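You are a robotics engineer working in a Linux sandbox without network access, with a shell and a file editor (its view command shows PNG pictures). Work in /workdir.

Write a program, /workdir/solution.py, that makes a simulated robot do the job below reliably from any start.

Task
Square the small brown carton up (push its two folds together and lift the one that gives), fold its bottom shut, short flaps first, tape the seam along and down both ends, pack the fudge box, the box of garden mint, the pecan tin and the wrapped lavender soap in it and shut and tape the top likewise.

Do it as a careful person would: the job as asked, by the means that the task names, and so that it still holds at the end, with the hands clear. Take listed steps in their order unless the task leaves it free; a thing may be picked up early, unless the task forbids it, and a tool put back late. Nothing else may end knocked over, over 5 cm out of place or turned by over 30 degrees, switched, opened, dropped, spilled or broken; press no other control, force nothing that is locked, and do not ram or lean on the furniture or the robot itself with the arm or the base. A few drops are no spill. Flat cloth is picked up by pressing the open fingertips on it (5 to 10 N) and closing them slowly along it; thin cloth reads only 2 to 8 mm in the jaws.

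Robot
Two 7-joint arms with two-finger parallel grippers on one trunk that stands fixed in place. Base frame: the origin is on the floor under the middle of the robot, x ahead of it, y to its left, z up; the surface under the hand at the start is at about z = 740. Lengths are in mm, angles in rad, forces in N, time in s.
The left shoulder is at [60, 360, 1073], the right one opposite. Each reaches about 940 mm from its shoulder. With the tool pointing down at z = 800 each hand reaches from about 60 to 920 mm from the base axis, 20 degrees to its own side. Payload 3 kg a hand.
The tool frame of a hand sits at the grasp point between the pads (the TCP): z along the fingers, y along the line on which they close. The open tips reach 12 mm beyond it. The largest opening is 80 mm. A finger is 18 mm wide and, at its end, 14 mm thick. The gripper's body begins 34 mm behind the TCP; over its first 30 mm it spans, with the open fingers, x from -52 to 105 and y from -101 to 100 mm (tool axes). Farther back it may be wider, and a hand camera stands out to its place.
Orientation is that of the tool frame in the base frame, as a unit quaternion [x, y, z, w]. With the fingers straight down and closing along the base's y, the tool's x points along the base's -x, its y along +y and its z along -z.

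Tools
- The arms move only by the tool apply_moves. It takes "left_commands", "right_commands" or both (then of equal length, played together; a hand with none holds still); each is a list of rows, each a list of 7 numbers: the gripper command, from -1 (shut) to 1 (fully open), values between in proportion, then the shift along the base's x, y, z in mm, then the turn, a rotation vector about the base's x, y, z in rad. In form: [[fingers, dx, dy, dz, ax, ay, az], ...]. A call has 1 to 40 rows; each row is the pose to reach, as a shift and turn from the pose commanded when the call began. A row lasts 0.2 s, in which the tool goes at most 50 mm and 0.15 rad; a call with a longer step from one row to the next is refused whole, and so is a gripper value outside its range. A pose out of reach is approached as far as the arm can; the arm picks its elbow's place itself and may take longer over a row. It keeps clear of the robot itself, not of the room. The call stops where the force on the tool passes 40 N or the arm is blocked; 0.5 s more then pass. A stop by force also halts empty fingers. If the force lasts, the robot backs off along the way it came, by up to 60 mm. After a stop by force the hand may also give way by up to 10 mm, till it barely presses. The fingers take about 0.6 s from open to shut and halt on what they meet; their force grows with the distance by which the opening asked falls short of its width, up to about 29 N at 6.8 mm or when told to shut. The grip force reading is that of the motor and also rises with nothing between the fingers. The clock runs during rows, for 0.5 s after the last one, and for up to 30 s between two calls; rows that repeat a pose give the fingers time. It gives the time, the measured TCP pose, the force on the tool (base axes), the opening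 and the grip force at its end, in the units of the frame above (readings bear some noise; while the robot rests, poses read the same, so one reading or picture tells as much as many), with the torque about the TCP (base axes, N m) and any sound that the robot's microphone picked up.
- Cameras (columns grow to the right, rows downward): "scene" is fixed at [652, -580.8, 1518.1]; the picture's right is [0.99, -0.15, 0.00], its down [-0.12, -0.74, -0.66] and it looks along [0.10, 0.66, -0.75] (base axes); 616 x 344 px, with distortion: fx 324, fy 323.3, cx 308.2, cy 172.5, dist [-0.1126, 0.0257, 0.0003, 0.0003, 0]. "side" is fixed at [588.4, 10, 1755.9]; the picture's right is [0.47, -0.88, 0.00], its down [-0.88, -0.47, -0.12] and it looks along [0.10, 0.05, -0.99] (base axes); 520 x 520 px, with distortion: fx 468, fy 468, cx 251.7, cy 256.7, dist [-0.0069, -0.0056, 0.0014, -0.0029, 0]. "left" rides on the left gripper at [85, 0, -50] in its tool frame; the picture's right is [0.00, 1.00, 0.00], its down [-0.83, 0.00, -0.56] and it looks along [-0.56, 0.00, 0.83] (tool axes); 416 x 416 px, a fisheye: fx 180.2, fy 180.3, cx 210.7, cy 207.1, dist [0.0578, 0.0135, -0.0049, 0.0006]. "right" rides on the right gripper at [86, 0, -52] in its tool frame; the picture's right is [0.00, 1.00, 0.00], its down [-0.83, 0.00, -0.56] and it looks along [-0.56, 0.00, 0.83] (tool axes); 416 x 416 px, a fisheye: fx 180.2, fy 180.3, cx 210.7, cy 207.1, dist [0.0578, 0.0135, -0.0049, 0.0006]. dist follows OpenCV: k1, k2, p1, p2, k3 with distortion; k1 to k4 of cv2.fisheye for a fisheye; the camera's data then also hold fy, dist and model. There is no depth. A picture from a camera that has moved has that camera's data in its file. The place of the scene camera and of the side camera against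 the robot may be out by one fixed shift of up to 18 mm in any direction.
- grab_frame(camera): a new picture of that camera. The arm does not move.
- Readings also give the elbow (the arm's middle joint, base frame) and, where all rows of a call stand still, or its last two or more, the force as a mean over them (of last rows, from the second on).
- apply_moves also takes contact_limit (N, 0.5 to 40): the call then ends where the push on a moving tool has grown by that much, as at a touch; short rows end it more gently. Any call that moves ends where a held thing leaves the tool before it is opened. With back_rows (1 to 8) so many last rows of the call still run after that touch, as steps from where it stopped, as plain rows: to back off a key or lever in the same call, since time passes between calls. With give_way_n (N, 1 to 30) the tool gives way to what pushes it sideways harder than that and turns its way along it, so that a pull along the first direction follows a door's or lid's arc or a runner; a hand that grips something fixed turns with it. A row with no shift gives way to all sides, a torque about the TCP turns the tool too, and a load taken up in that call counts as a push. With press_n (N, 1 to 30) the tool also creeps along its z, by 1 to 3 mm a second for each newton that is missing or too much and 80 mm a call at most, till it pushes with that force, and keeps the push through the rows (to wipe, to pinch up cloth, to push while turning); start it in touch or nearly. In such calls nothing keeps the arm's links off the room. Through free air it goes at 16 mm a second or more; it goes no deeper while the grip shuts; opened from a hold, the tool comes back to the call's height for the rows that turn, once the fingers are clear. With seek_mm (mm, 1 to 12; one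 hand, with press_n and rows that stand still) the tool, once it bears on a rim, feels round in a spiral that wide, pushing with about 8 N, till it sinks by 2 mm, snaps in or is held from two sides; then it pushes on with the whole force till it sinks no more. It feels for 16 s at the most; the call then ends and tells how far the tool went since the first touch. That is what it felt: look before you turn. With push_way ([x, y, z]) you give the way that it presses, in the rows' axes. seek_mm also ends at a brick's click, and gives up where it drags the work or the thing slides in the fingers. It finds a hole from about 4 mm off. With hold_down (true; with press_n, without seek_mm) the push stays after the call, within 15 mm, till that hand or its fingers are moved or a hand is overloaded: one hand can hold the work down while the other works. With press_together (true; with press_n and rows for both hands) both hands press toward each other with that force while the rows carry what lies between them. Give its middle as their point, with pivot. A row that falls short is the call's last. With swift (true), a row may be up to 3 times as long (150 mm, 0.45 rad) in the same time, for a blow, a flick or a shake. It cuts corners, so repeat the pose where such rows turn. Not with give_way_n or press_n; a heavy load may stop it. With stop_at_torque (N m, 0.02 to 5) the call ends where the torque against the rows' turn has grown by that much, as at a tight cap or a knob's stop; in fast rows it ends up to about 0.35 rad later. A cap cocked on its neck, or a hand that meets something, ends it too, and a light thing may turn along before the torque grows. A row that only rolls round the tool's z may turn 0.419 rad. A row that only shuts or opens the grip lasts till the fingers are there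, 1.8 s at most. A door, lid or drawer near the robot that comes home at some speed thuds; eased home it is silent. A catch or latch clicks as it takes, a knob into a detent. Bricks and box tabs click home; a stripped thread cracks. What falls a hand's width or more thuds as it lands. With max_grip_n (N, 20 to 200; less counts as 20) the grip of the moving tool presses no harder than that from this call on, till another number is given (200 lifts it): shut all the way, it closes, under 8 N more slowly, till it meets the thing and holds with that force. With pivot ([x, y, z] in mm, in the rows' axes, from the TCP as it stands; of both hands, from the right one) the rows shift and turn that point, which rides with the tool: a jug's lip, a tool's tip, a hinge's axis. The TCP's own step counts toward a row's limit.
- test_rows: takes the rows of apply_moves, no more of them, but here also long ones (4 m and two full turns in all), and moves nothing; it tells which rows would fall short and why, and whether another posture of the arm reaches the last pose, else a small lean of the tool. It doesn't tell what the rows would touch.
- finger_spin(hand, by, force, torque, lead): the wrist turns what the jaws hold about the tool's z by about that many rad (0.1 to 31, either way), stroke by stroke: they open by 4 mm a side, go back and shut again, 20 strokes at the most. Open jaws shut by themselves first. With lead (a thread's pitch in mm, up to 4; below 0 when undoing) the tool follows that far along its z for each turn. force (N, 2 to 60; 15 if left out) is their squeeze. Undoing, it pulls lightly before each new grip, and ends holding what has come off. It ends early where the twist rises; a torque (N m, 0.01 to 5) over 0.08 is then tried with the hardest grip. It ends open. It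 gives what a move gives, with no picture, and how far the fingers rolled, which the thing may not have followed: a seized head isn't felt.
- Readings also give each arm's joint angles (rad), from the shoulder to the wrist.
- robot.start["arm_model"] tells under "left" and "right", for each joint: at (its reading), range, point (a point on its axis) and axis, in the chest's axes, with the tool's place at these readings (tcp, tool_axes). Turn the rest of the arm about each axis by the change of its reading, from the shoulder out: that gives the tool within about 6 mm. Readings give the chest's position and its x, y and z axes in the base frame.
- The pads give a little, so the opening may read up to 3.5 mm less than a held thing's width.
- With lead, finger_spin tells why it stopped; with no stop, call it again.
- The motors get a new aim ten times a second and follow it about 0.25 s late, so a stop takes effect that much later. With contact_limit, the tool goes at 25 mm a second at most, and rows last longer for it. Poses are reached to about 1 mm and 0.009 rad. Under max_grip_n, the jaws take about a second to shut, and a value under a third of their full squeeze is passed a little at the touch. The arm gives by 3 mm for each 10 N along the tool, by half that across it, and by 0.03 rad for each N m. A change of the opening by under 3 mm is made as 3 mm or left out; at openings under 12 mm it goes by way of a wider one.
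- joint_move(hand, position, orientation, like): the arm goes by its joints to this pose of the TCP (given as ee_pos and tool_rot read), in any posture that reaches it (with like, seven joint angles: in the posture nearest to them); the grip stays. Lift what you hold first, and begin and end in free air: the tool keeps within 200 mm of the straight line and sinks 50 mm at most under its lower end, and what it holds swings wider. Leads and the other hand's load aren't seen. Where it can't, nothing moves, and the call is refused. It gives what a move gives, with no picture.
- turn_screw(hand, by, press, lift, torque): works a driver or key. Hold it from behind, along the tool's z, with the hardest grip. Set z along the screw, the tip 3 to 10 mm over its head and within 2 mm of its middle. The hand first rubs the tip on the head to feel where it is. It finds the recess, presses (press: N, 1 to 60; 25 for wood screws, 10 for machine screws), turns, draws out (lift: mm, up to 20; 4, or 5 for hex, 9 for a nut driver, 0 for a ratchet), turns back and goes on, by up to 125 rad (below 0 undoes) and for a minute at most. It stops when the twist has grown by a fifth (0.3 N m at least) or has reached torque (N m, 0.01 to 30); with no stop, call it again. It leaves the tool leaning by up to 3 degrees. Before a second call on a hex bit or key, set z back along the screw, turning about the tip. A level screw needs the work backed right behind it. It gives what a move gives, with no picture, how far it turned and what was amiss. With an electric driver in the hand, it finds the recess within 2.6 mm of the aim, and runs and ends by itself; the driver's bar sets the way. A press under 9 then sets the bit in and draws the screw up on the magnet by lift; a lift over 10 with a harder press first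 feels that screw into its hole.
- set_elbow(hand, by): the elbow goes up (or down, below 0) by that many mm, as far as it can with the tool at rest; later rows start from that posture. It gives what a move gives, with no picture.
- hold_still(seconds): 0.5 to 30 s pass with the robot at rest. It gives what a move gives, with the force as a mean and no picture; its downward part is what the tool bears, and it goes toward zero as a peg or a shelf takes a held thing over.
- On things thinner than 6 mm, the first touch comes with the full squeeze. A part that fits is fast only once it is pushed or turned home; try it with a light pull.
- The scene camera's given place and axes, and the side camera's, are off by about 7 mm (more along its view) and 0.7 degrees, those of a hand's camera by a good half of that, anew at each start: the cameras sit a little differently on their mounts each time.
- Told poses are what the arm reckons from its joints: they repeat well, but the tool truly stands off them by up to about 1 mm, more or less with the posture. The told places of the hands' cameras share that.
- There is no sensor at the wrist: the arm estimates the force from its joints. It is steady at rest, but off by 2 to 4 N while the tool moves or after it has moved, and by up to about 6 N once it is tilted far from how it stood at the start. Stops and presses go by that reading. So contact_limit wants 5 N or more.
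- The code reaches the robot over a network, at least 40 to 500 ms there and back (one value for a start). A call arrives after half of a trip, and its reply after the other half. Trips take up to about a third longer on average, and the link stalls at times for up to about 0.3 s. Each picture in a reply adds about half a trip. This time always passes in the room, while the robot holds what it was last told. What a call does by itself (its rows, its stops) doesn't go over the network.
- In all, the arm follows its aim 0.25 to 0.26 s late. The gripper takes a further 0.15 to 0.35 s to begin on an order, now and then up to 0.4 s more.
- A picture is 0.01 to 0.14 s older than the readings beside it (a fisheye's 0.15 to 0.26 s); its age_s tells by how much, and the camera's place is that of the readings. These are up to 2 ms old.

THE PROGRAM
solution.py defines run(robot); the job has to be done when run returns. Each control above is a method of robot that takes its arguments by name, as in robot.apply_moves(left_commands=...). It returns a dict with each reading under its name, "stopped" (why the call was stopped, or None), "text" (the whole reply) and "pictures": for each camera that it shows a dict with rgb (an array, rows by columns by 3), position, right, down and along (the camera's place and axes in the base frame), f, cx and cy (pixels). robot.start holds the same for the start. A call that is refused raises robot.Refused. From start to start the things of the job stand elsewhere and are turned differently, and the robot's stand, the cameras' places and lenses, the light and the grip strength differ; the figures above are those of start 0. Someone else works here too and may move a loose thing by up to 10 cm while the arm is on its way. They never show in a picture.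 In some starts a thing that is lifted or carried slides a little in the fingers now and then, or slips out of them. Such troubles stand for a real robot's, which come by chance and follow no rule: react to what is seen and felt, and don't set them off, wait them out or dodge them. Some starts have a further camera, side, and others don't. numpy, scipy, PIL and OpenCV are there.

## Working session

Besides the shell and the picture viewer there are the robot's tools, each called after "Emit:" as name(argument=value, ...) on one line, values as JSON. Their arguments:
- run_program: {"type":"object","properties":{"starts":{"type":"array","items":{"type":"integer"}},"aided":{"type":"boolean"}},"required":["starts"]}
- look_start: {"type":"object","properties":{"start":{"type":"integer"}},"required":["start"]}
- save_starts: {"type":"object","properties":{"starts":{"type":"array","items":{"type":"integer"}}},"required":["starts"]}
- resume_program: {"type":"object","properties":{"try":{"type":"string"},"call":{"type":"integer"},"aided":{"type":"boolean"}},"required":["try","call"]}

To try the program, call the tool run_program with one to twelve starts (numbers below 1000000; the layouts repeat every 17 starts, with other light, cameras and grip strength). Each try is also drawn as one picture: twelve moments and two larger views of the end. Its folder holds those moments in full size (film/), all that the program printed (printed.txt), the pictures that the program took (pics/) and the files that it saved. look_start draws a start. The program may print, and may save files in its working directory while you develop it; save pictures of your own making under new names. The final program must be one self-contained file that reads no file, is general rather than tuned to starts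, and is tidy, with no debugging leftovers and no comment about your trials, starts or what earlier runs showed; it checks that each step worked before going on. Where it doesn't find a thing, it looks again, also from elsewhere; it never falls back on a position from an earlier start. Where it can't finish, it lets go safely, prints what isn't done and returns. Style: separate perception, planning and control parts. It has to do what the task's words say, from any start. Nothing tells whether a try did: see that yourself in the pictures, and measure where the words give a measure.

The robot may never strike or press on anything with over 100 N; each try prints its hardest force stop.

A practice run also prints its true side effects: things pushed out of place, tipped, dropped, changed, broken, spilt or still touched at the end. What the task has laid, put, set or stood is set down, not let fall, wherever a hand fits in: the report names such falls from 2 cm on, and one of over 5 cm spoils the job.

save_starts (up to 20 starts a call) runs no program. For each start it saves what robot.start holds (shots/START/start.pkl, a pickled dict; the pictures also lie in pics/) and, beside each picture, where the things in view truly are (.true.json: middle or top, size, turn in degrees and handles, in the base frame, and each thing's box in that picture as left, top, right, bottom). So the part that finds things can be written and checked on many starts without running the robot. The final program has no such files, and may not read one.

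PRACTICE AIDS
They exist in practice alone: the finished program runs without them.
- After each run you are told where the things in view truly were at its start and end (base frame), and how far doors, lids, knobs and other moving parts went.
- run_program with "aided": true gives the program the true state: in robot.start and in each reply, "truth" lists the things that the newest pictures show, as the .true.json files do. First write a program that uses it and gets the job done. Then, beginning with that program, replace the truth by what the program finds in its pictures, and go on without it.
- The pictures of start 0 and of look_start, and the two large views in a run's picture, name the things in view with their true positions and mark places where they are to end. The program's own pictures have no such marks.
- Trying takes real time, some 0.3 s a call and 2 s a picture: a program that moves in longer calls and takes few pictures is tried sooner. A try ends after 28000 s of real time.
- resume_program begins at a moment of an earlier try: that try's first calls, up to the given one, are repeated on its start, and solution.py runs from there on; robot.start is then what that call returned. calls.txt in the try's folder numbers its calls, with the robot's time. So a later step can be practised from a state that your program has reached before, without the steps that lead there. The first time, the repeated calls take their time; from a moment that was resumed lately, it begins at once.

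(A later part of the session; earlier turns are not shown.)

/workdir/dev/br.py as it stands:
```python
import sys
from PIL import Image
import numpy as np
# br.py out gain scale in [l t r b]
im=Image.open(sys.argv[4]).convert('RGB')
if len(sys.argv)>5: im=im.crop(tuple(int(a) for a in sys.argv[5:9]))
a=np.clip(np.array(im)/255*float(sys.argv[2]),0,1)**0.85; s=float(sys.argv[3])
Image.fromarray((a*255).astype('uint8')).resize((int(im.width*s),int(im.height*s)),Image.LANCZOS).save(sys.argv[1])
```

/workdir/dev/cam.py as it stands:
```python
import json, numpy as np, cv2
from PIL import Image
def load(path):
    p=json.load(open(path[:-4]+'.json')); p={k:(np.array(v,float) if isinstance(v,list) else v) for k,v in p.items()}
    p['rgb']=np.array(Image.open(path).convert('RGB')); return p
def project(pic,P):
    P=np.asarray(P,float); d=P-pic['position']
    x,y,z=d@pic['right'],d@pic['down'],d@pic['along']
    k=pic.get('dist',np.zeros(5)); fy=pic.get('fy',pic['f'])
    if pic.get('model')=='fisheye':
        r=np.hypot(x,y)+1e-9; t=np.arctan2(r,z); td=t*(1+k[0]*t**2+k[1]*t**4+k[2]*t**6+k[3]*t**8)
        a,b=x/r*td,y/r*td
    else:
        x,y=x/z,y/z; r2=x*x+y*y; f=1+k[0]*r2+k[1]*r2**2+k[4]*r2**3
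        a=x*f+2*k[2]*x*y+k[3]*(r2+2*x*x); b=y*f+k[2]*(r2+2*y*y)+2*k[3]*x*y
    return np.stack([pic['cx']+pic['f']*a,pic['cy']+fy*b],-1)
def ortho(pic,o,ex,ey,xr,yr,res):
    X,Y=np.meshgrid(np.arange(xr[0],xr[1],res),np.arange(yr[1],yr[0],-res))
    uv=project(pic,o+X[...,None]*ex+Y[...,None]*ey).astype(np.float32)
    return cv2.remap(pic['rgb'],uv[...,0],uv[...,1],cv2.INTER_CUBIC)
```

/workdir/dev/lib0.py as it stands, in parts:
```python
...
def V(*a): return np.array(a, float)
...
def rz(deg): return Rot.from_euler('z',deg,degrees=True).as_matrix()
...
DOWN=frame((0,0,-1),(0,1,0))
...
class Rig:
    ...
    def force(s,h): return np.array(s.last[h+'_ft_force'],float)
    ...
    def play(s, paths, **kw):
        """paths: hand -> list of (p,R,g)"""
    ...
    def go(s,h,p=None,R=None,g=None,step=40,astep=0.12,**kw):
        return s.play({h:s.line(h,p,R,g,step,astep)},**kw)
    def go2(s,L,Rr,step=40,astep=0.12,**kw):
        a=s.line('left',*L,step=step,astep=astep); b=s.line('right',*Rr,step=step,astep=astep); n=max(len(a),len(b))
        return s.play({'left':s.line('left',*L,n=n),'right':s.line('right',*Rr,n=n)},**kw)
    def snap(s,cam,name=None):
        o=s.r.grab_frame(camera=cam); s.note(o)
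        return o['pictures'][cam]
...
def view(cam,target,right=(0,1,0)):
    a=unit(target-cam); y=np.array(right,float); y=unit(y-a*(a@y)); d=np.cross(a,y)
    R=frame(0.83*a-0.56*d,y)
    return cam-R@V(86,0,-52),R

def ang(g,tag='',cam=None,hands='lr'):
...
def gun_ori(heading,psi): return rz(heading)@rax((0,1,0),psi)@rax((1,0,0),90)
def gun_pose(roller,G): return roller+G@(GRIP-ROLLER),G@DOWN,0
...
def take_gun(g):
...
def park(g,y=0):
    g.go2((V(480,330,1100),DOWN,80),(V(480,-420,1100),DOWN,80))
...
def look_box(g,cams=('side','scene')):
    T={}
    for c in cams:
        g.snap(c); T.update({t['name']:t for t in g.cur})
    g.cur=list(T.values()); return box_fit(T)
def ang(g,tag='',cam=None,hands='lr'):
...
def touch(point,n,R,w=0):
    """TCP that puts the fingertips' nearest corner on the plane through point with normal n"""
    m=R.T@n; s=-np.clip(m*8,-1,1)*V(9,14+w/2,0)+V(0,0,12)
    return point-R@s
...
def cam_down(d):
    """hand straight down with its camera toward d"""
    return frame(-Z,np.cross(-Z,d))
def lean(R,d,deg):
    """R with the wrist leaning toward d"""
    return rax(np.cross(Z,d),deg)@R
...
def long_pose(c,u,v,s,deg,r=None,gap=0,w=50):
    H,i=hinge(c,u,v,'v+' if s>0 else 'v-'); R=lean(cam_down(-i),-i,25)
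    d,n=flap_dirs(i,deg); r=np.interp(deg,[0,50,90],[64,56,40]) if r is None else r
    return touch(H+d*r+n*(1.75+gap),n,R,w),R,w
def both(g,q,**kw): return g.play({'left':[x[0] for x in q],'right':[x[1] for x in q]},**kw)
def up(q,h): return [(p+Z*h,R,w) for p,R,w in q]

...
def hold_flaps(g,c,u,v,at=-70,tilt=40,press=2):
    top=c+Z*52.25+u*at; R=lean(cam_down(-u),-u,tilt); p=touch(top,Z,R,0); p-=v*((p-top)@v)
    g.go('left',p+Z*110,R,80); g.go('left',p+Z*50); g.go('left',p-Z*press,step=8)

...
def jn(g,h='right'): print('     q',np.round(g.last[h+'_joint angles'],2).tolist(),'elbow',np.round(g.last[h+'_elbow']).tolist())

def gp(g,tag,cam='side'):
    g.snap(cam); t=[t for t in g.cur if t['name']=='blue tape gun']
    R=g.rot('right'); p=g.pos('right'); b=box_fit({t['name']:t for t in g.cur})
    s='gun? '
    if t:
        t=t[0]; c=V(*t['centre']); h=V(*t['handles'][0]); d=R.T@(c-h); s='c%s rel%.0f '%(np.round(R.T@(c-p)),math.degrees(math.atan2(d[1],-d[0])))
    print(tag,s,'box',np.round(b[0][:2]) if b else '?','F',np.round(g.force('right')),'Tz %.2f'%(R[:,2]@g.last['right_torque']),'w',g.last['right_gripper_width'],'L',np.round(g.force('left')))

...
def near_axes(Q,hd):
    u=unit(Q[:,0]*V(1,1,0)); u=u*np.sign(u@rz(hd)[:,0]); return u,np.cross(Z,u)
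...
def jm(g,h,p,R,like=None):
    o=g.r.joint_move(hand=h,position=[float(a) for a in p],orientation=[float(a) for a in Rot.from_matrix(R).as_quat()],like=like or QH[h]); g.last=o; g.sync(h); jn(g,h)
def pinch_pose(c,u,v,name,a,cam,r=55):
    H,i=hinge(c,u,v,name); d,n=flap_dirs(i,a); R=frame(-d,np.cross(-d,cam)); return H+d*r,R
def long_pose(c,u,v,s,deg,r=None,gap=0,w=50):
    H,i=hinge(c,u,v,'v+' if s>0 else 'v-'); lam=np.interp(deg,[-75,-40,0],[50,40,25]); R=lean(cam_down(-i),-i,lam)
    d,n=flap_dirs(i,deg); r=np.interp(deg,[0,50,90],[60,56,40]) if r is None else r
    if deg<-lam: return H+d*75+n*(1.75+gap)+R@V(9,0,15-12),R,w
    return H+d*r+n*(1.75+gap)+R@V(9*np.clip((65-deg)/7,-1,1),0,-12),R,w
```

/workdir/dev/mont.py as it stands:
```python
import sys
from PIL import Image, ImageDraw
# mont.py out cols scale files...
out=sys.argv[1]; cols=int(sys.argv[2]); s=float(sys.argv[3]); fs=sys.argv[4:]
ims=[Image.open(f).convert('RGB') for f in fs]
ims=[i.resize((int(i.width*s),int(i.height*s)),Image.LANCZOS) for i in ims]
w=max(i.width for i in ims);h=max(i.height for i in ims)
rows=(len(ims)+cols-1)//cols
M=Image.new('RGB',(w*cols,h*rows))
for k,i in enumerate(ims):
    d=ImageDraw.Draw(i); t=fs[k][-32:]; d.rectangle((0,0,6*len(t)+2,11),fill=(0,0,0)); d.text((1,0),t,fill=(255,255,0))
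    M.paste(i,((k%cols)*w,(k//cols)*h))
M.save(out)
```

View /workdir/v/x.png

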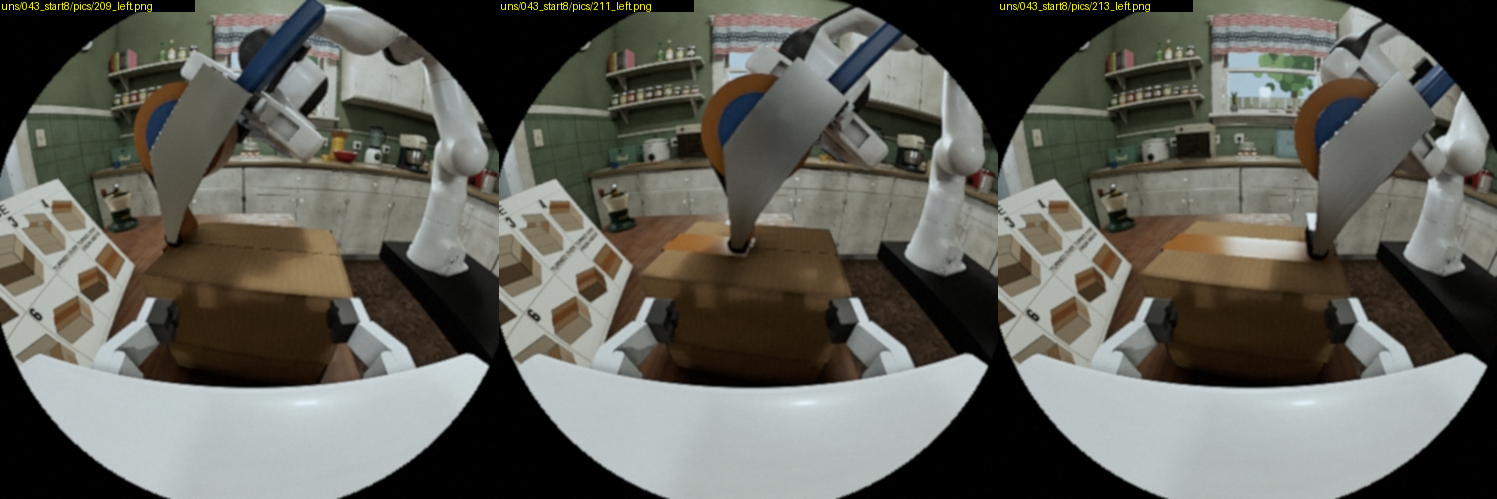

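```bash
cd /workdir && sed -n '364,392p' runs/057_start8/calls.txt | tr '\n' ';'; cat > dev/e13.py <<'E'
def run(robot):
    g=Rig(robot); g.strict=1
    c,Q,th=look_box(g,('scene','side')); u,v=near_axes(Q,0)
    jm(g,'right',V(480,-420,1100),DOWN); jm(g,'left',V(480,330,1100),DOWN)
    for h,name,a0,top in (('left','v+',-70,20),('right','v-',-20,30)):
        P=lambda a,r=55:pinch_pose(c,u,v,name,a,-u,r)
        g.go(h,P(a0,130)[0]+Z*90,P(a0)[1],50); g.go(h,*P(a0,110)); g.go(h,*P(a0),step=15); jn(g,h); g.go(h,g=0); ang(g,'pinch','scene',hands=h[0])
        g.play({h:[P(a)+(0,) for a in list(range(a0+5,top+1,5))+[top]*10+list(range(top,-1,-5))]}); g.go(h,g=60); ang(g,'open','scene',hands=h[0]);  g.go(h,g.p[h]+Z*80); park(g)
    c,Q,th=look_box(g,('scene','side')); u,v=near_axes(Q,0)
    P=lambda a,b,**k:(long_pose(c,u,v,1,a,**k),long_pose(c,u,v,-1,b,**k))
    g.go2(*up(P(0,0,gap=20),80)); g.go2(*P(0,0,gap=20)); ang(g,'ready','scene')
    both(g,[P(a,a) for a in np.linspace(0,30,7)]); ang(g,30,'scene')
    both(g,[P(a,a) for a in np.linspace(35,90,12)]); ang(g,90,'scene'); robot.hold_still(seconds=5)
    both(g,[P(a,a,gap=3) for a in np.linspace(85,20,12)]); g.go2(*up(P(20,20,gap=3),90)); park(g); ang(g,'rest',('scene','side'))
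E
cat dev/lib0.py dev/e13.py > solution.py
```

```text
364 674.5 s grab_frame;365 680.8 s apply_moves;366 680.9 s grab_frame;367 681.1 s grab_frame;368 683.7 s joint_move;369 687.5 s apply_moves;370 689.5 s apply_moves;371 690.9 s apply_moves;372 692.2 s apply_moves;373 692.3 s grab_frame;374 695.8 s apply_moves;375 695.9 s grab_frame;376 702.6 s apply_moves;377 702.7 s grab_frame;378 704.1 s apply_moves;379 704.3 s grab_frame;380 706.1 s apply_moves;381 711.7 s apply_moves;382 711.8 s grab_frame;383 712.0 s grab_frame;384 712.1 s grab_frame;385 712.3 s grab_frame;386 717.1 s apply_moves;387 719.3 s apply_moves;388 719.4 s grab_frame;389 721.9 s apply_moves;390 722.0 s grab_frame;391 725.5 s apply_moves;392 725.6 s grab_frame;
```

Emit:
resume_program(try="057_start8", call=381, aided=true)

```text
start 8: the program ran to its end; ended at 787 s after 39 calls; force stops 0; side effects: none; picture: runs/058_start8/film.png
truly, at the start (base frame, mm): small brown carton middle [624.0, -102.0, 742.0], turned -88.0 degrees; fudge box middle [643.0, 136.0, 760.0], turned 53.0 degrees; small brown carton inside top [579.0, -103.0, 818.0], turned -88.0 degrees; box of garden mint middle [564.0, 197.0, 764.0], turned 53.0 degrees; pecan tin middle [702.0, 213.0, 763.0], turned 53.0 degrees; wrapped lavender soap middle [626.0, 271.0, 757.0], turned 53.0 degrees; small brown carton front bottom flap middle [535.0, -104.0, 742.0], turned to 0.0 degrees (shut 90.0, open 0.0); small brown carton left bottom flap middle [538.0, -74.0, 748.0], turned to 0.0 degrees (shut 90.0, open 0.0); small brown carton back bottom flap middle [539.0, -254.0, 751.0], turned to 0.0 degrees (shut 90.0, open 0.0); wooden gift tray middle [631.0, 202.0, 745.0], turned 53.0 degrees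; small brown carton left wall middle [623.0, -71.0, 748.0], turned to 2.0 degrees (shut 90.0, open 0.0); small brown carton back wall middle [628.0, -251.0, 751.0], turned to 178.0 degrees (shut 90.0, open 0.0); small brown carton right bottom flap middle [543.0, -284.0, 744.0], turned to -0.0 degrees (shut 90.0, open 0.0); small brown carton right wall middle [628.0, -282.0, 744.0], turned to 2.0 degrees (shut 90.0, open 0.0); small brown carton left top flap middle [708.0, -69.0, 748.0], turned to 0.0 degrees (shut 90.0, open 0.0); small brown carton front top flap middle [712.0, -99.0, 742.0], turned to 0.0 degrees (shut 90.0, open 0.0)
truly, at the end (base frame, mm): small brown carton middle [608.0, -186.0, 792.0], turned 170.0 degrees; pecan tin middle [628.0, -71.0, 806.0], turned 145.0 degrees; wrapped lavender soap middle [616.0, -143.0, 788.0], turned 169.0 degrees; lid middle [650.0, 560.0, 1010.0], turned 90.0 degrees; water bottle middle [650.0, 560.0, 906.0], turned 90.0 degrees; small brown carton front top flap middle [612.0, -165.0, 875.0], turned to 34.0 degrees (shut 90.0, open 0.0); blue tape gun middle [665.0, -481.0, 769.0], turned -3.0 degrees; pill dish middle [370.0, 580.0, 810.0], turned 0.0 degrees; wooden gift tray middle [631.0, 202.0, 745.0], turned 53.0 degrees; small brown carton right top flap middle [553.0, -98.0, 840.0], turned to 88.2 degrees (shut 90.0, open 0.0); small brown carton left top flap middle [688.0, -123.0, 842.0], turned to 86.5 degrees (shut 90.0, open 0.0)
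truly, parts that move: small brown carton front bottom flap turns from 90 (shut) to 0 (open) degrees: 0 at the start, 0 to 0 on the way, 0 at the end; small brown carton left bottom flap turns from 90 (shut) to 0 (open) degrees: 0 at the start, 0 to 89.8 on the way, 89.7 at the end; small brown carton back bottom flap turns from 90 (shut) to 0 (open) degrees: 0 at the start, 0 to 90.1 on the way, 90 at the end; small brown carton left wall turns from 90 (shut) to 0 (open) degrees: 2 at the start, 2 to 89 on the way, 89 at the end; small brown carton back wall turns from 90 (shut) to 0 (open) degrees: 178 at the start, 91 to 178 on the way, 91 at the end; small brown carton right bottom flap turns from 90 (shut) to 0 (open) degrees: -0 at the start, -0 to 89.8 on the way, 89.7 at the end; small brown carton right wall turns from 90 (shut) to 0 (open) degrees: 2 at the start, 2 to 89 on the way, 89 at the end; small brown carton left top flap turns from 90 (shut) to 0 (open) degrees: 0 at the start, 0 to 89.5 on the way, 86.5 at the end
     q [-0.13, -0.4, -0.01, 2.41, -0.0, 1.13, -0.14] elbow [14.0, -355.0, 1396.0]
     q [0.05, -0.41, 0.02, 2.42, 0.0, 1.13, 0.07] elbow [11.0, 360.0, 1396.0]
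     q [0.2, 0.77, 0.11, 1.7, 1.37, 1.19, -0.86] elbow [332.0, 297.0, 1243.0]
[pinch] W89.0 B 90,90,?,90 T 86,88,-20,-70 c[621,-110,792] u169/0 v90 |l [644,17,862] F[0,-3,1]
[open] W89.0 B 90,90,?,90 T 86,88,-20,-2 c[622,-110,792] u169/-0 v90 |l [635,-34,899] F[0,1,1]
     q [0.08, 0.28, 0.16, 2.24, 0.55, 0.55, -0.05] elbow [225.0, -334.0, 1354.0]
[pinch] W89.0 B 90,90,?,90 T 86,88,-20,-2 c[622,-110,792] u169/-0 v90 |r [604,-205,895] F[1,-2,0]
[open] W89.0 B 90,90,?,90 T 86,88,0,-8 c[621,-110,792] u170/-0 v90 |r [607,-186,898] F[0,-1,0]
[ready] W89.0 B 90,90,?,90 T 86,88,0,-8 c[621,-110,792] u170/-0 v90 |l [640,1,911] F[1,-1,0] |r [601,-221,911] F[1,-2,1]
[30] W89.0 B 90,90,?,90 T 86,88,29,29 c[621,-110,792] u170/-0 v90 |l [631,-47,901] F[0,0,3] |r [610,-173,902] F[1,-4,3]
[90] W89.0 B 90,90,?,90 T 89,89,85,85 c[621,-111,792] u170/-0 v90 |l [626,-78,863] F[0,-3,8] |r [614,-143,863] F[2,1,5]
[rest] W90.0 B ?,?,?,? T 87,88,34,? c[621,-111,792] u170/-0 v90 |l [480,330,1100] F[0,1,0] |r [480,-420,1100] F[1,0,-1]
```

```bash
cd /workdir && tail -4 runs/058_start8/calls.txt | tr '\n' ';'; cat > dev/e13.py <<'E'
def run(robot):
    g=Rig(robot); g.strict=1; g.truth['blue tape gun']={'centre':[665,-481,769],'yaw':-3}
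    c,Q,th=look_box(g,('scene','side')); u,v=near_axes(Q,0); hd=math.degrees(math.atan2(u[1],u[0]))
    jm(g,'right',V(480,-420,1100),DOWN); jm(g,'left',V(480,330,1100),DOWN)
    hold_flaps(g,c,u,v,press=6); ang(g,'held','scene',hands='l')
    take_gun(g); jn(g)
    top=c+Z*52.25
    def at(a,z,psi): return gun_pose(top+u*a+Z*z,gun_ori(hd,psi))
    g.go('right',*at(150,60,60)); g.go('right',*at(145,-55,115)); jn(g); gp(g,'near'); print('MARK',g.last['time_s'])
    for a in (130,122,116,110,104,98):
        g.go('right',*at(a,-55,115),step=3); g.go('right',*at(a,-50,115),step=3); gp(g,'a%d'%a); g.go('right',*at(a,-55,115),step=3)
E
cat dev/lib0.py dev/e13.py > solution.py
```

```text
417 782.4 s apply_moves;418 786.8 s apply_moves;419 786.9 s grab_frame;420 787.0 s grab_frame;
```

Emit:
resume_program(try="058_start8", call=418, aided=true)

```text
start 8: the program ran to its end; ended at 834 s after 40 calls; force stops 0; side effects: cp carton back top is still touched; cp carton front top is still touched; cp gun is still touched; picture: runs/059_start8/film.png
truly, at the start (base frame, mm): small brown carton middle [624.0, -102.0, 742.0], turned -88.0 degrees; fudge box middle [643.0, 136.0, 760.0], turned 53.0 degrees; small brown carton inside top [579.0, -103.0, 818.0], turned -88.0 degrees; box of garden mint middle [564.0, 197.0, 764.0], turned 53.0 degrees; pecan tin middle [702.0, 213.0, 763.0], turned 53.0 degrees; wrapped lavender soap middle [626.0, 271.0, 757.0], turned 53.0 degrees; small brown carton front bottom flap middle [535.0, -104.0, 742.0], turned to 0.0 degrees (shut 90.0, open 0.0); small brown carton left bottom flap middle [538.0, -74.0, 748.0], turned to 0.0 degrees (shut 90.0, open 0.0); small brown carton back bottom flap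 middle [539.0, -254.0, 751.0], turned to 0.0 degrees (shut 90.0, open 0.0); wooden gift tray middle [631.0, 202.0, 745.0], turned 53.0 degrees; small brown carton left wall middle [623.0, -71.0, 748.0], turned to 2.0 degrees (shut 90.0, open 0.0); small brown carton back wall middle [628.0, -251.0, 751.0], turned to 178.0 degrees (shut 90.0, open 0.0); small brown carton right bottom flap middle [543.0, -284.0, 744.0], turned to -0.0 degrees (shut 90.0, open 0.0); small brown carton right wall middle [628.0, -282.0, 744.0], turned to 2.0 degrees (shut 90.0, open 0.0); small brown carton left top flap middle [708.0, -69.0, 748.0], turned to 0.0 degrees (shut 90.0, open 0.0); small brown carton front top flap middle [712.0, -99.0, 742.0], turned to 0.0 degrees (shut 90.0, open 0.0)
truly, at the end (base frame, mm): small brown carton middle [608.0, -186.0, 792.0], turned 170.0 degrees; pecan tin middle [628.0, -71.0, 806.0], turned 145.0 degrees; wrapped lavender soap middle [615.0, -143.0, 788.0], turned 169.0 degrees; small brown carton right top flap middle [553.0, -98.0, 839.0], turned to 90.0 degrees (shut 90.0, open 0.0); blue tape gun middle [825.0, -147.0, 896.0], turned 171.0 degrees; small brown carton right wall middle [515.0, -92.0, 792.0], turned to 89.0 degrees (shut 90.0, open 0.0); small brown carton front top flap middle [615.0, -149.0, 843.0], turned to 89.4 degrees (shut 90.0, open 0.0); small brown carton back top flap middle [626.0, -72.0, 843.0], turned to 90.3 degrees (shut 90.0, open 0.0); small brown carton back wall middle [633.0, -35.0, 792.0], turned to 91.0 degrees (shut 90.0, open 0.0); small brown carton left top flap middle [688.0, -123.0, 839.0], turned to 90.0 degrees (shut 90.0, open 0.0); small brown carton left wall middle [726.0, -129.0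, 792.0], turned to 89.0 degrees (shut 90.0, open 0.0); carton leaflet middle [985.0, -99.0, 873.0], turned -76.0 degrees; wooden gift tray middle [631.0, 202.0, 745.0], turned 53.0 degrees
truly, parts that move: small brown carton front bottom flap turns from 90 (shut) to 0 (open) degrees: 0 at the start, 0 to 90 on the way, 90 at the end; small brown carton left bottom flap turns from 90 (shut) to 0 (open) degrees: 0 at the start, 0 to 89.7 on the way, 89.7 at the end; small brown carton back bottom flap turns from 90 (shut) to 0 (open) degrees: 0 at the start, 0 to 0 on the way, 0 at the end; small brown carton left wall turns from 90 (shut) to 0 (open) degrees: 2 at the start, 2 to 89 on the way, 89 at the end; small brown carton back wall turns from 90 (shut) to 0 (open) degrees: 178 at the start, 91 to 178 on the way, 91 at the end; small brown carton right bottom flap turns from 90 (shut) to 0 (open) degrees: -0 at the start, -0 to 89.7 on the way, 89.7 at the end; small brown carton right wall turns from 90 (shut) to 0 (open) degrees: 2 at the start, 2 to 89 on the way, 89 at the end; small brown carton left top flap turns from 90 (shut) to 0 (open) degrees: 0 at the start, 0 to 90 on the way, 90 at the end
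     q [-0.11, -0.4, -0.02, 2.41, -0.01, 1.13, -0.13] elbow [14.0, -357.0, 1396.0]
     q [0.05, -0.41, 0.02, 2.42, 0.01, 1.13, 0.06] elbow [10.0, 361.0, 1396.0]
[held] W89.0 B 90,90,90,? T 90,90,89,90 c[620,-110,792] u170/0 v90 |l [551,-100,860] F[0,0,14]
shut gun c [-33.5  17.   -1.9] h [60.8  0.  -2.2] yaw -3.0 tilt 0 [740.0, 798.0] F [ 0.  -1.  -0.8] T [0.06, -0.34, -0.02] w 22.1
half gun c [-32.8  17.9  -1.6] h [60.6 -0.2 -1.4] yaw -15.0 tilt 59 [732.0, 1012.0] F [ 1.6 -2.7 -1.9] T [0.12, 0.54, -0.12] w 22.1
up gun c [-32.1  17.6  -2.4] h [60.9  0.4 -1.4] yaw -4.0 tilt 90 [789.0, 1105.0] F [ 2.3 -0.8 -2.9] T [0.01, 0.52, -0.41] w 22.1
     q [-0.79, 1.17, 0.35, 0.96, 1.0, 1.92, 0.33] elbow [306.0, -569.0, 1126.0]
     q [-0.19, 1.24, 0.45, 0.94, 1.29, 1.22, 1.45] elbow [384.0, -385.0, 1106.0]
near c[-33.  17.  -2.] rel10  box [ 620. -110.] F [ 2. -1. -3.] Tz 0.35 w 22.1 L [-1.  2. 13.]
MARK 812.7
a130 c[-32.  17.  -2.] rel11  box [ 620. -110.] F [ 2. -1. -3.] Tz 0.29 w 22.1 L [-0.  2. 12.]
a122 c[-33.  18.  -2.] rel11  box [ 620. -110.] F [ 4. -2. -3.] Tz 0.19 w 22.1 L [-0.  2. 13.]
    heard: rip
a116 c[-32.  18.  -2.] rel12  box [ 620. -110.] F [ 6. -3. -4.] Tz -0.35 w 22.4 L [-0.  2. 12.]
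a110 c[-32.  19.  -2.] rel13  box [ 620. -110.] F [ 5. -2. -3.] Tz -0.43 w 23.1 L [-1.  2. 13.]
    heard: rip
    heard: rip
a104 c[-31.  21.  -2.] rel17  box [ 620. -110.] F [ 6. -2. -3.] Tz -0.34 w 23.8 L [-1.  2. 13.]
    heard: rip
a98 c[-31.  22.  -2.] rel19  box [ 620. -110.] F [ 8. -2. -2.] Tz -0.33 w 24.5 L [-1.  2. 13.]
```

```bash
cd /workdir && grep -n "812\.[0-9]" runs/059_start8/calls.txt; cat > dev/e14.py <<'E'
def run(robot):
    g=Rig(robot); g.strict=1; g.g['right']=0
    c,Q,th=look_box(g,('scene','side')); u,v=near_axes(Q,0); hd=math.degrees(math.atan2(u[1],u[0]))
    top=c+Z*52.25
    def at(a,z,psi): return gun_pose(top+u*a+Z*z,gun_ori(hd,psi))
    def go(tag,a,z,psi,step=5,cam='side'): g.go('right',*at(a,z,psi),step=step); gp(g,tag,cam)
    go('near',128,-58,108); go('press',108,-58,108,3); go('-30',108,-30,108); go('-8',108,-8,108)
    go('edge',106,2,85); go('over',98,6,55); go('85',80,6,55)
    g.go('left',g.p['left']+Z*30-u*20); R=lean(cam_down(v),v,30); p=touch(top+v*58,Z,R,0)
    g.go('left',p+Z*50+v*60-u*70,R,40); g.go('left',p+Z*15); g.go('left',p-Z*8,step=5); gp(g,'hold')
    go('0',0,7,55,8); go('-95',-95,7,55,8); go('-108',-108,9,55); go('off',-125,10,30); go('turn',-126,-12,-20); go('press',-113,-12,-20,3)
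    go('-55',-113,-55,-20); print('MARK',g.last['time_s'])
    go('back',-128,-58,20); go('p50',-128,-62,50); go('p70',-133,-62,70); go('d70',-133,-72,70); go('d80',-133,-80,70); go('p85',-136,-80,85); go('out',-160,-80,85)
    g.go('right',*at(-220,100,55)); g.go('right',*gun_pose(V(600,-380,950),gun_ori(0,55)))
    g.go('left',g.p['left']+Z*100,g=80)
    g.go('left',*view(top-u*260+Z*60+v*40,top-u*108-Z*30,v)); g.snap('left')
    g.go('left',top+Z*200+v*100,DOWN)
    g.go('left',*view(top+u*170+Z*130+v*60,top+u*108-Z*10,-v)); g.snap('left')
E
cat dev/lib0.py dev/e14.py > solution.py
```

```text
433:433 812.7 s apply_moves
434:434 812.8 s grab_frame
```

Emit:
resume_program(try="059_start8", call=433, aided=true)

```text
start 8: the program crashed; ended at 833 s after 17 calls; force stops 0; side effects: cp gun is still touched; picture: runs/060_start8/film.png
truly, at the start (base frame, mm): small brown carton middle [624.0, -102.0, 742.0], turned -88.0 degrees; fudge box middle [643.0, 136.0, 760.0], turned 53.0 degrees; small brown carton inside top [579.0, -103.0, 818.0], turned -88.0 degrees; box of garden mint middle [564.0, 197.0, 764.0], turned 53.0 degrees; pecan tin middle [702.0, 213.0, 763.0], turned 53.0 degrees; wrapped lavender soap middle [626.0, 271.0, 757.0], turned 53.0 degrees; small brown carton front bottom flap middle [535.0, -104.0, 742.0], turned to 0.0 degrees (shut 90.0, open 0.0); small brown carton left bottom flap middle [538.0, -74.0, 748.0], turned to 0.0 degrees (shut 90.0, open 0.0); small brown carton back bottom flap middle [539.0, -254.0, 751.0], turned to 0.0 degrees (shut 90.0, open 0.0); wooden gift tray middle [631.0, 202.0, 745.0], turned 53.0 degrees; small brown carton left wall middle [623.0, -71.0, 748.0], turned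 to 2.0 degrees (shut 90.0, open 0.0); small brown carton back wall middle [628.0, -251.0, 751.0], turned to 178.0 degrees (shut 90.0, open 0.0); small brown carton right bottom flap middle [543.0, -284.0, 744.0], turned to -0.0 degrees (shut 90.0, open 0.0); small brown carton right wall middle [628.0, -282.0, 744.0], turned to 2.0 degrees (shut 90.0, open 0.0); small brown carton left top flap middle [708.0, -69.0, 748.0], turned to 0.0 degrees (shut 90.0, open 0.0); small brown carton front top flap middle [712.0, -99.0, 742.0], turned to 0.0 degrees (shut 90.0, open 0.0)
truly, at the end (base frame, mm): small brown carton middle [608.0, -186.0, 792.0], turned 170.0 degrees; box of garden mint middle [628.0, -71.0, 767.0], turned 170.0 degrees; small brown carton right top flap middle [553.0, -98.0, 839.0], turned to 90.0 degrees (shut 90.0, open 0.0); blue tape gun middle [662.0, -118.0, 997.0], turned -10.0 degrees; small brown carton back top flap middle [626.0, -72.0, 843.0], turned to 90.3 degrees (shut 90.0, open 0.0); small brown carton front top flap middle [615.0, -149.0, 843.0], turned to 90.3 degrees (shut 90.0, open 0.0); small brown carton back wall middle [633.0, -35.0, 792.0], turned to 91.0 degrees (shut 90.0, open 0.0); small brown carton left top flap middle [688.0, -123.0, 839.0], turned to 90.0 degrees (shut 90.0, open 0.0); small brown carton left wall middle [726.0, -129.0, 792.0], turned to 89.0 degrees (shut 90.0, open 0.0); wooden gift tray middle [631.0, 202.0, 745.0], turned 53.0 degrees; carton leaflet middle [985.0, -99.0, 873.0], turned -76.0 degrees
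truly, parts that move: small brown carton front bottom flap turns from 90 (shut) to 0 (open) degrees: 0 at the start, 0 to 0 on the way, 0 at the end; small brown carton left bottom flap turns from 90 (shut) to 0 (open) degrees: 0 at the start, 0 to 0 on the way, 0 at the end; small brown carton back bottom flap turns from 90 (shut) to 0 (open) degrees: 0 at the start, 0 to 0 on the way, 0 at the end; small brown carton left wall turns from 90 (shut) to 0 (open) degrees: 2 at the start, 2 to 89 on the way, 89 at the end; small brown carton back wall turns from 90 (shut) to 0 (open) degrees: 178 at the start, 91 to 178 on the way, 91 at the end; small brown carton right bottom flap turns from 90 (shut) to 0 (open) degrees: -0 at the start, -0 to -0 on the way, -0 at the end; small brown carton right wall turns from 90 (shut) to 0 (open) degrees: 2 at the start, 2 to 2 on the way, 2 at the end; small brown carton left top flap turns from 90 (shut) to 0 (open) degrees: 0 at the start, 0 to 90 on the way, 90 at the end
near c[-31.  17.  -2.] rel11  box [ 621. -110.] F [ 2. -1. -3.] Tz 0.23 w 22.1 L [-1.  2. 13.]
    heard: rip
press c[-32.  19.  -2.] rel14  box [ 621. -110.] F [ 7. -2. -4.] Tz -0.44 w 23.1 L [-0.  2. 12.]
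    heard: rip, snap, rip
-30 c[-32.  20.  -1.] rel15  box [ 621. -110.] F [ 7. -2. -3.] Tz -0.39 w 23.1 L [-0.  2. 12.]
    heard: rip
-8 c[-32.  20.  -1.] rel15  box [ 621. -110.] F [ 6. -2. -4.] Tz -0.26 w 23.1 L [-0.  2. 12.]
edge c[-31.  20.  -1.] rel15  box [ 621. -110.] F [ 6. -3. -2.] Tz -0.16 w 23.5 L [-1.  2. 12.]
    heard: rip
over c[-33.  20.  -2.] rel15  box [ 621. -110.] F [ 6. -2. -2.] Tz -0.19 w 23.1 L [-0.  1. 12.]
85 c[-32.  20.  -2.] rel15  box [ 621. -110.] F [ 4. -2.  4.] Tz -0.06 w 23.5 L [ 0.  1. 12.]
   SHORT left [ 0.1  1.6 -5.7] 
Traceback (most recent call last):
  File "solution.py", line 404, in run
    g.go('left',g.p['left']+Z*30-u*20); R=lean(cam_down(v),v,30); p=touch(top+v*58,Z,R,0)
    ~~~~^^^^^^^^^^^^^^^^^^^^^^^^^^^^^^
  File "solution.py", line 77, in go
    return s.play({h:s.line(h,p,R,g,step,astep)},**kw)
           ~~~~~~^^^^^^^^^^^^^^^^^^^^^^^^^^^^^^^^^^^^^
  File "solution.py", line 56, in play
    if np.linalg.norm(s.pos(h)-s.p[h])>5+0.7*np.linalg.norm(s.force(h)) and not o['stopped']: print('   SHORT',h,s.pos(h)-s.p[h],' / '.join(extra)[:200]); s.sync(h); assert not getattr(s,'strict',0),'short'
                                                                                                                                                                             ^^^^^^^^^^^^^^^^^^^^^^^^^
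AssertionError: short
```

```bash
cd /workdir && sed -i 's/g.strict=1; //' dev/e14.py && cat dev/lib0.py dev/e14.py > solution.py
```

```text
(no output)
```

Emit:
resume_program(try="059_start8", call=433, aided=true)

```text
start 8: the program ran to its end; ended at 901 s after 57 calls; force stops 1, the hardest at 51 N; side effects: cp gun is still touched; picture: runs/061_start8/film.png
truly, at the start (base frame, mm): small brown carton middle [624.0, -102.0, 742.0], turned -88.0 degrees; fudge box middle [643.0, 136.0, 760.0], turned 53.0 degrees; small brown carton inside top [579.0, -103.0, 818.0], turned -88.0 degrees; box of garden mint middle [564.0, 197.0, 764.0], turned 53.0 degrees; pecan tin middle [702.0, 213.0, 763.0], turned 53.0 degrees; wrapped lavender soap middle [626.0, 271.0, 757.0], turned 53.0 degrees; small brown carton front bottom flap middle [535.0, -104.0, 742.0], turned to 0.0 degrees (shut 90.0, open 0.0); small brown carton left bottom flap middle [538.0, -74.0, 748.0], turned to 0.0 degrees (shut 90.0, open 0.0); small brown carton back bottom flap middle [539.0, -254.0, 751.0], turned to 0.0 degrees (shut 90.0, open 0.0); wooden gift tray middle [631.0, 202.0, 745.0], turned 53.0 degrees; small brown carton left wall middle [623.0, -71.0, 748.0], turned to 2.0 degrees (shut 90.0, open 0.0); small brown carton back wall middle [628.0, -251.0, 751.0], turned to 178.0 degrees (shut 90.0, open 0.0); small brown carton right bottom flap middle [543.0, -284.0, 744.0], turned to -0.0 degrees (shut 90.0, open 0.0); small brown carton right wall middle [628.0, -282.0, 744.0], turned to 2.0 degrees (shut 90.0, open 0.0); small brown carton left top flap middle [708.0, -69.0, 748.0], turned to 0.0 degrees (shut 90.0, open 0.0);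 small brown carton front top flap middle [712.0, -99.0, 742.0], turned to 0.0 degrees (shut 90.0, open 0.0)
truly, at the end (base frame, mm): small brown carton middle [627.0, -187.0, 792.0], turned 173.0 degrees; blue tape gun middle [552.0, -378.0, 1097.0], turned 5.0 degrees; small brown carton left top flap middle [703.0, -119.0, 839.0], turned to 90.0 degrees (shut 90.0, open 0.0); small brown carton back top flap middle [639.0, -72.0, 843.0], turned to 90.3 degrees (shut 90.0, open 0.0); small brown carton front top flap middle [632.0, -149.0, 843.0], turned to 90.2 degrees (shut 90.0, open 0.0); small brown carton left wall middle [741.0, -123.0, 792.0], turned to 89.0 degrees (shut 90.0, open 0.0); small brown carton back wall middle [643.0, -34.0, 792.0], turned to 91.0 degrees (shut 90.0, open 0.0); small brown carton right top flap middle [567.0, -102.0, 839.0], turned to 90.1 degrees (shut 90.0, open 0.0); small brown carton right wall middle [529.0, -97.0, 792.0], turned to 89.0 degrees (shut 90.0, open 0.0); carton leaflet middle [985.0, -99.0, 873.0], turned -76.0 degrees; wooden gift tray middle [631.0, 202.0, 745.0], turned 53.0 degrees
truly, parts that move: small brown carton front bottom flap turns from 90 (shut) to 0 (open) degrees: 0 at the start, 0 to 0 on the way, 0 at the end; small brown carton left bottom flap turns from 90 (shut) to 0 (open) degrees: 0 at the start, 0 to 0 on the way, 0 at the end; small brown carton back bottom flap turns from 90 (shut) to 0 (open) degrees: 0 at the start, 0 to 0 on the way, 0 at the end; small brown carton left wall turns from 90 (shut) to 0 (open) degrees: 2 at the start, 2 to 89 on the way, 89 at the end; small brown carton back wall turns from 90 (shut) to 0 (open) degrees: 178 at the start, 91 to 178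 on the way, 91 at the end; small brown carton right bottom flap turns from 90 (shut) to 0 (open) degrees: -0 at the start, -0 to 89.7 on the way, 89.7 at the end; small brown carton right wall turns from 90 (shut) to 0 (open) degrees: 2 at the start, 2 to 89 on the way, 89 at the end; small brown carton left top flap turns from 90 (shut) to 0 (open) degrees: 0 at the start, 0 to 90.2 on the way, 90 at the end
near c[-32.  17.  -2.] rel11  box [ 620. -111.] F [ 2. -1. -2.] Tz 0.29 w 22.1 L [-0.  2. 12.]
    heard: rip
press c[-32.  20.  -2.] rel15  box [ 620. -111.] F [ 7. -2. -4.] Tz -0.45 w 23.1 L [-1.  2. 12.]
    heard: rip, snap, rip
-30 c[-31.  20.  -2.] rel15  box [ 620. -111.] F [ 7. -3. -3.] Tz -0.46 w 23.5 L [-1.  2. 12.]
    heard: rip
-8 c[-32.  20.  -2.] rel15  box [ 620. -111.] F [ 5. -2. -4.] Tz -0.13 w 23.5 L [-1.  2. 12.]
edge c[-33.  21.  -2.] rel15  box [ 620. -111.] F [ 6. -2. -2.] Tz -0.07 w 23.5 L [-0.  1. 12.]
    heard: rip
over c[-33.  20.  -2.] rel15  box [ 620. -111.] F [ 5. -2. -1.] Tz -0.05 w 23.1 L [-0.  1. 12.]
85 c[-32.  20.  -2.] rel15  box [ 620. -111.] F [ 3. -2.  5.] Tz -0.06 w 23.5 L [ 0.  0. 11.]
   SHORT left [-0.4  1.8 -6.5] 
hold c[-32.  20.  -2.] rel15  box [ 620. -111.] F [ 3. -2.  5.] Tz -0.26 w 23.5 L [-4.  3. 17.]
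    heard: rip, rip
0 c[-33.  20.  -2.] rel15  box [ 620. -111.] F [ 3. -2.  4.] Tz -0.11 w 23.5 L [-3.  3. 16.]
    heard: rip, rip
-95 c[-33.  20.  -2.] rel15  box [ 620. -111.] F [ 2. -2.  7.] Tz -0.27 w 23.5 L [-4.  4. 17.]
    heard: rip
-108 c[-32.  20.  -1.] rel15  box [ 620. -111.] F [ 2. -2.  1.] Tz 0.17 w 23.5 L [-4.  3. 17.]
off c[-35.  17.  -1.] rel10  box [ 620. -111.] F [ 2. -1. -2.] Tz 0.55 w 22.1 L [-4.  3. 17.]
    heard: rip, rip
turn c[-33.  15.  -1.] rel7  box [ 623. -112.] F [ 2. -0. -2.] Tz 0.55 w 22.8 L [ 2. -2. 16.]
    heard: rip
press c[-32.  18.  -1.] rel11  box [ 625. -112.] F [-10.  -0.  -3.] Tz 0.42 w 22.1 L [ 5. -3. 15.]
    heard: rip, snap, rip
-55 c[-32.  17.  -1.] rel10  box [ 625. -112.] F [-11.   0.  -1.] Tz -0.02 w 22.1 L [ 5. -2. 15.]
MARK 864.3
back c[-32.  17.  -1.] rel10  box [ 628. -111.] F [ 2. -2. -2.] Tz 0.64 w 22.1 L [ 7. -3. 14.]
p50 c[-32.  18.  -1.] rel11  box [ 628. -111.] F [ 2. -2. -3.] Tz 0.51 w 22.1 L [ 5. -1. 15.]
p70 c[-32.  18.  -1.] rel10  box [ 627. -111.] F [-6. -2.  5.] Tz 1.02 w 22.1 L [ 6. -1. 15.]
d70 c[-31.  16.  -1.] rel8  box [ 628. -111.] F [-17.   1.  22.] Tz 0.76 w 22.4 L [ 7. -2. 13.]
d80 c[-27.  16.  -1.] rel8  box [ 628. -111.] F [-20.   2.  27.] Tz 0.61 w 22.4 L [ 8. -2. 13.]
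   STOP stopped in row 3 (right hand): the force on the tool passed its limit at 51 N (the readings are from
p85 c[-25.  14.  -0.] rel5  box [ 628. -111.] F [ 2. -0. -2.] Tz 0.31 w 23.1 L [ 1. -2.  2.]
out c[-26.  15.  -0.] rel4  box [ 635. -110.] F [-12.  -0.  28.] Tz -0.07 w 23.1 L [ 4. -1.  4.]
    heard: snap
   SHORT left [ 4.6 -0.   7.1]
```

```bash
cd /workdir && ls runs/061_start8/pics/*left.png; python3 dev/mont.py v/a.png 2 1.6 runs/061_start8/pics/*left.png; python3 dev/br.py v/x.png 1.5 1 v/a.png
```

```text
runs/061_start8/pics/553_left.png
runs/061_start8/pics/556_left.png
```

View /workdir/v/x.png

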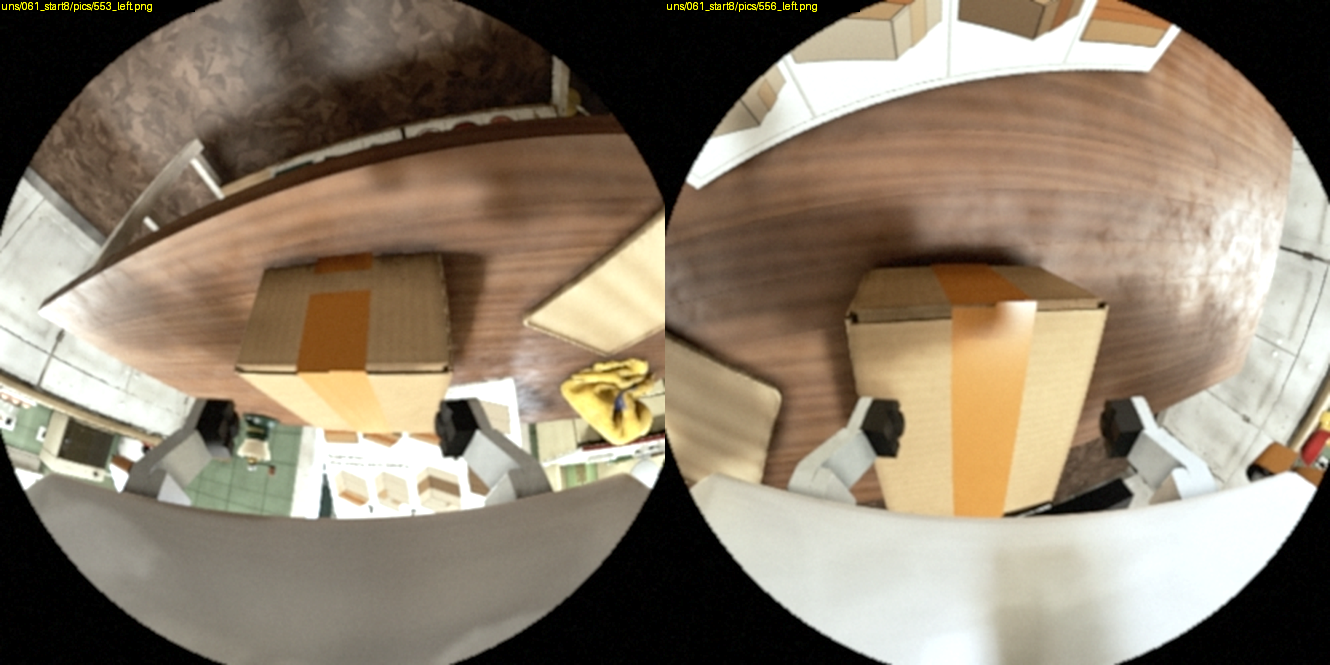

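```bash
cd /workdir && python3 - <<'E'
import sys; sys.path.insert(0,'dev')
from cam import *; from lib0 import *
c=V(635,-110,792.25); u=rz(-7)[:,0]; v=np.cross(Z,u)
a=load('runs/061_start8/pics/553_left.png'); b=load('runs/061_start8/pics/556_left.png')
im1=ortho(a,c-108.5*u,-v,Z,(-90,90),(-60,60),0.4); im2=ortho(b,c+108.5*u,v,Z,(-90,90),(-60,60),0.4); im3=ortho(b,c+52.25*Z,u,v,(-120,120),(-90,90),0.6)
Image.fromarray(np.clip(np.hstack([im1*2.0,im2*1.6,im3*1.1]),0,255).astype(np.uint8)).save('v/x.png')
E
grep -h -i "snap" runs/0*/printed.txt | sort | uniq -c; grep -l snap runs/0*/printed.txt
```

```text
      1     g.go('left',g=min(80,wid+14)); q[2]=965; g.go('left',p+Z*30,step=10); g.go('left',q,step=25); g.snap('left'); t=g.truth[name]
      1     g=Rig(robot); g.snap('side'); O,u,v=sq_frames(g)
      3     heard: rip, snap, rip
      4     heard: snap
      1     park(g); ang(g,'stood','side'); g.snap('scene'); parts(g); parts(g,'top')
      1     tip_up(g,'left',c,u,v); g.snap('scene')
runs/020_start8/printed.txt
runs/021_start8/printed.txt
runs/029_start8/printed.txt
runs/044_start8/printed.txt
runs/045_start8/printed.txt
runs/046_start8/printed.txt
runs/054_start8/printed.txt
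runs/060_start8/printed.txt
runs/061_start8/printed.txt
```

View /workdir/v/x.png

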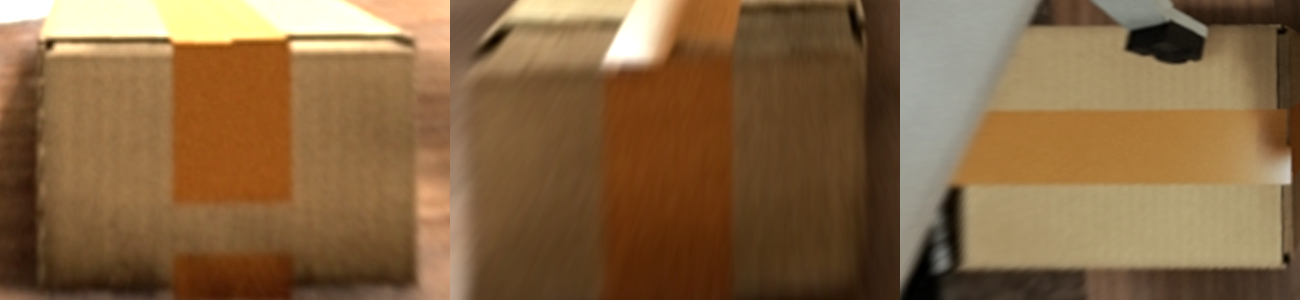

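```bash
cd /workdir && cat > dev/e15.py <<'E'
def run(robot):
    g=Rig(robot); g.g['right']=0
    c,Q,th=look_box(g,('scene','side')); u,v=near_axes(Q,0); hd=math.degrees(math.atan2(u[1],u[0]))
    top=c+Z*52.25
    def at(a,z,psi): return gun_pose(top+u*a+Z*z,gun_ori(hd,psi))
    def go(a,z,psi,step=5):
        g.go('right',*at(a,z,psi),step=step); print((a,z,psi),np.round(g.force('right')),g.last['right_gripper_width'],g.last['time_s'])
    go(128,-58,108); go(108,-58,108,3)
    for z in range(-54,-5,4): go(108,z,108)
    print(g.last['text'][-600:])
E
cat dev/lib0.py dev/e15.py > solution.py; for r in 044 045; do grep -B3 -A1 snap runs/${r}_start8/printed.txt | cut -c1-150; done
```

```text
[psi30] W88.9 B 90,90,90,90 T ?,0,1,2 c[654,-105,866] u-4/0 v-90 |r [368,-60,972] F[-8,-2,12]
[psi45] W88.9 B 90,90,90,90 T 0,?,0,2 c[676,-103,866] u-3/-0 v-90 |r [401,-66,1006] F[-16,-2,22]
[psi52] W88.9 B 90,90,90,90 T 0,?,-1,3 c[689,-100,866] u-2/-0 v-90 |r [418,-68,1018] F[-13,-4,25]
    heard: snap
[psi59] W88.9 B 90,90,90,90 T 0,?,0,3 c[697,-100,867] u-1/0 v-90 |r [438,-72,1020] F[1,-3,-4]
ph90 c[-34.  16.  -1.] rel9  box [ 618. -104.] F [-1. -0. -2.] Tz 0.60 w 22.4 L [-1. -0. 14.]
     q [0.49, 0.35, -0.07, 2.82, 2.15, 1.61, -1.56] elbow [226.0, -278.0, 1342.0]
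press c[-35.  17.  -1.] rel9  box [ 621. -104.] F [-6.  0. -2.] Tz 0.83 w 22.4 L [ 3. -2. 13.]
    heard: snap
down c[-34.  17.  -1.] rel9  box [ 621. -104.] F [-4.  0. -2.] Tz 0.76 w 22.4 L [ 3. -2. 13.]
```

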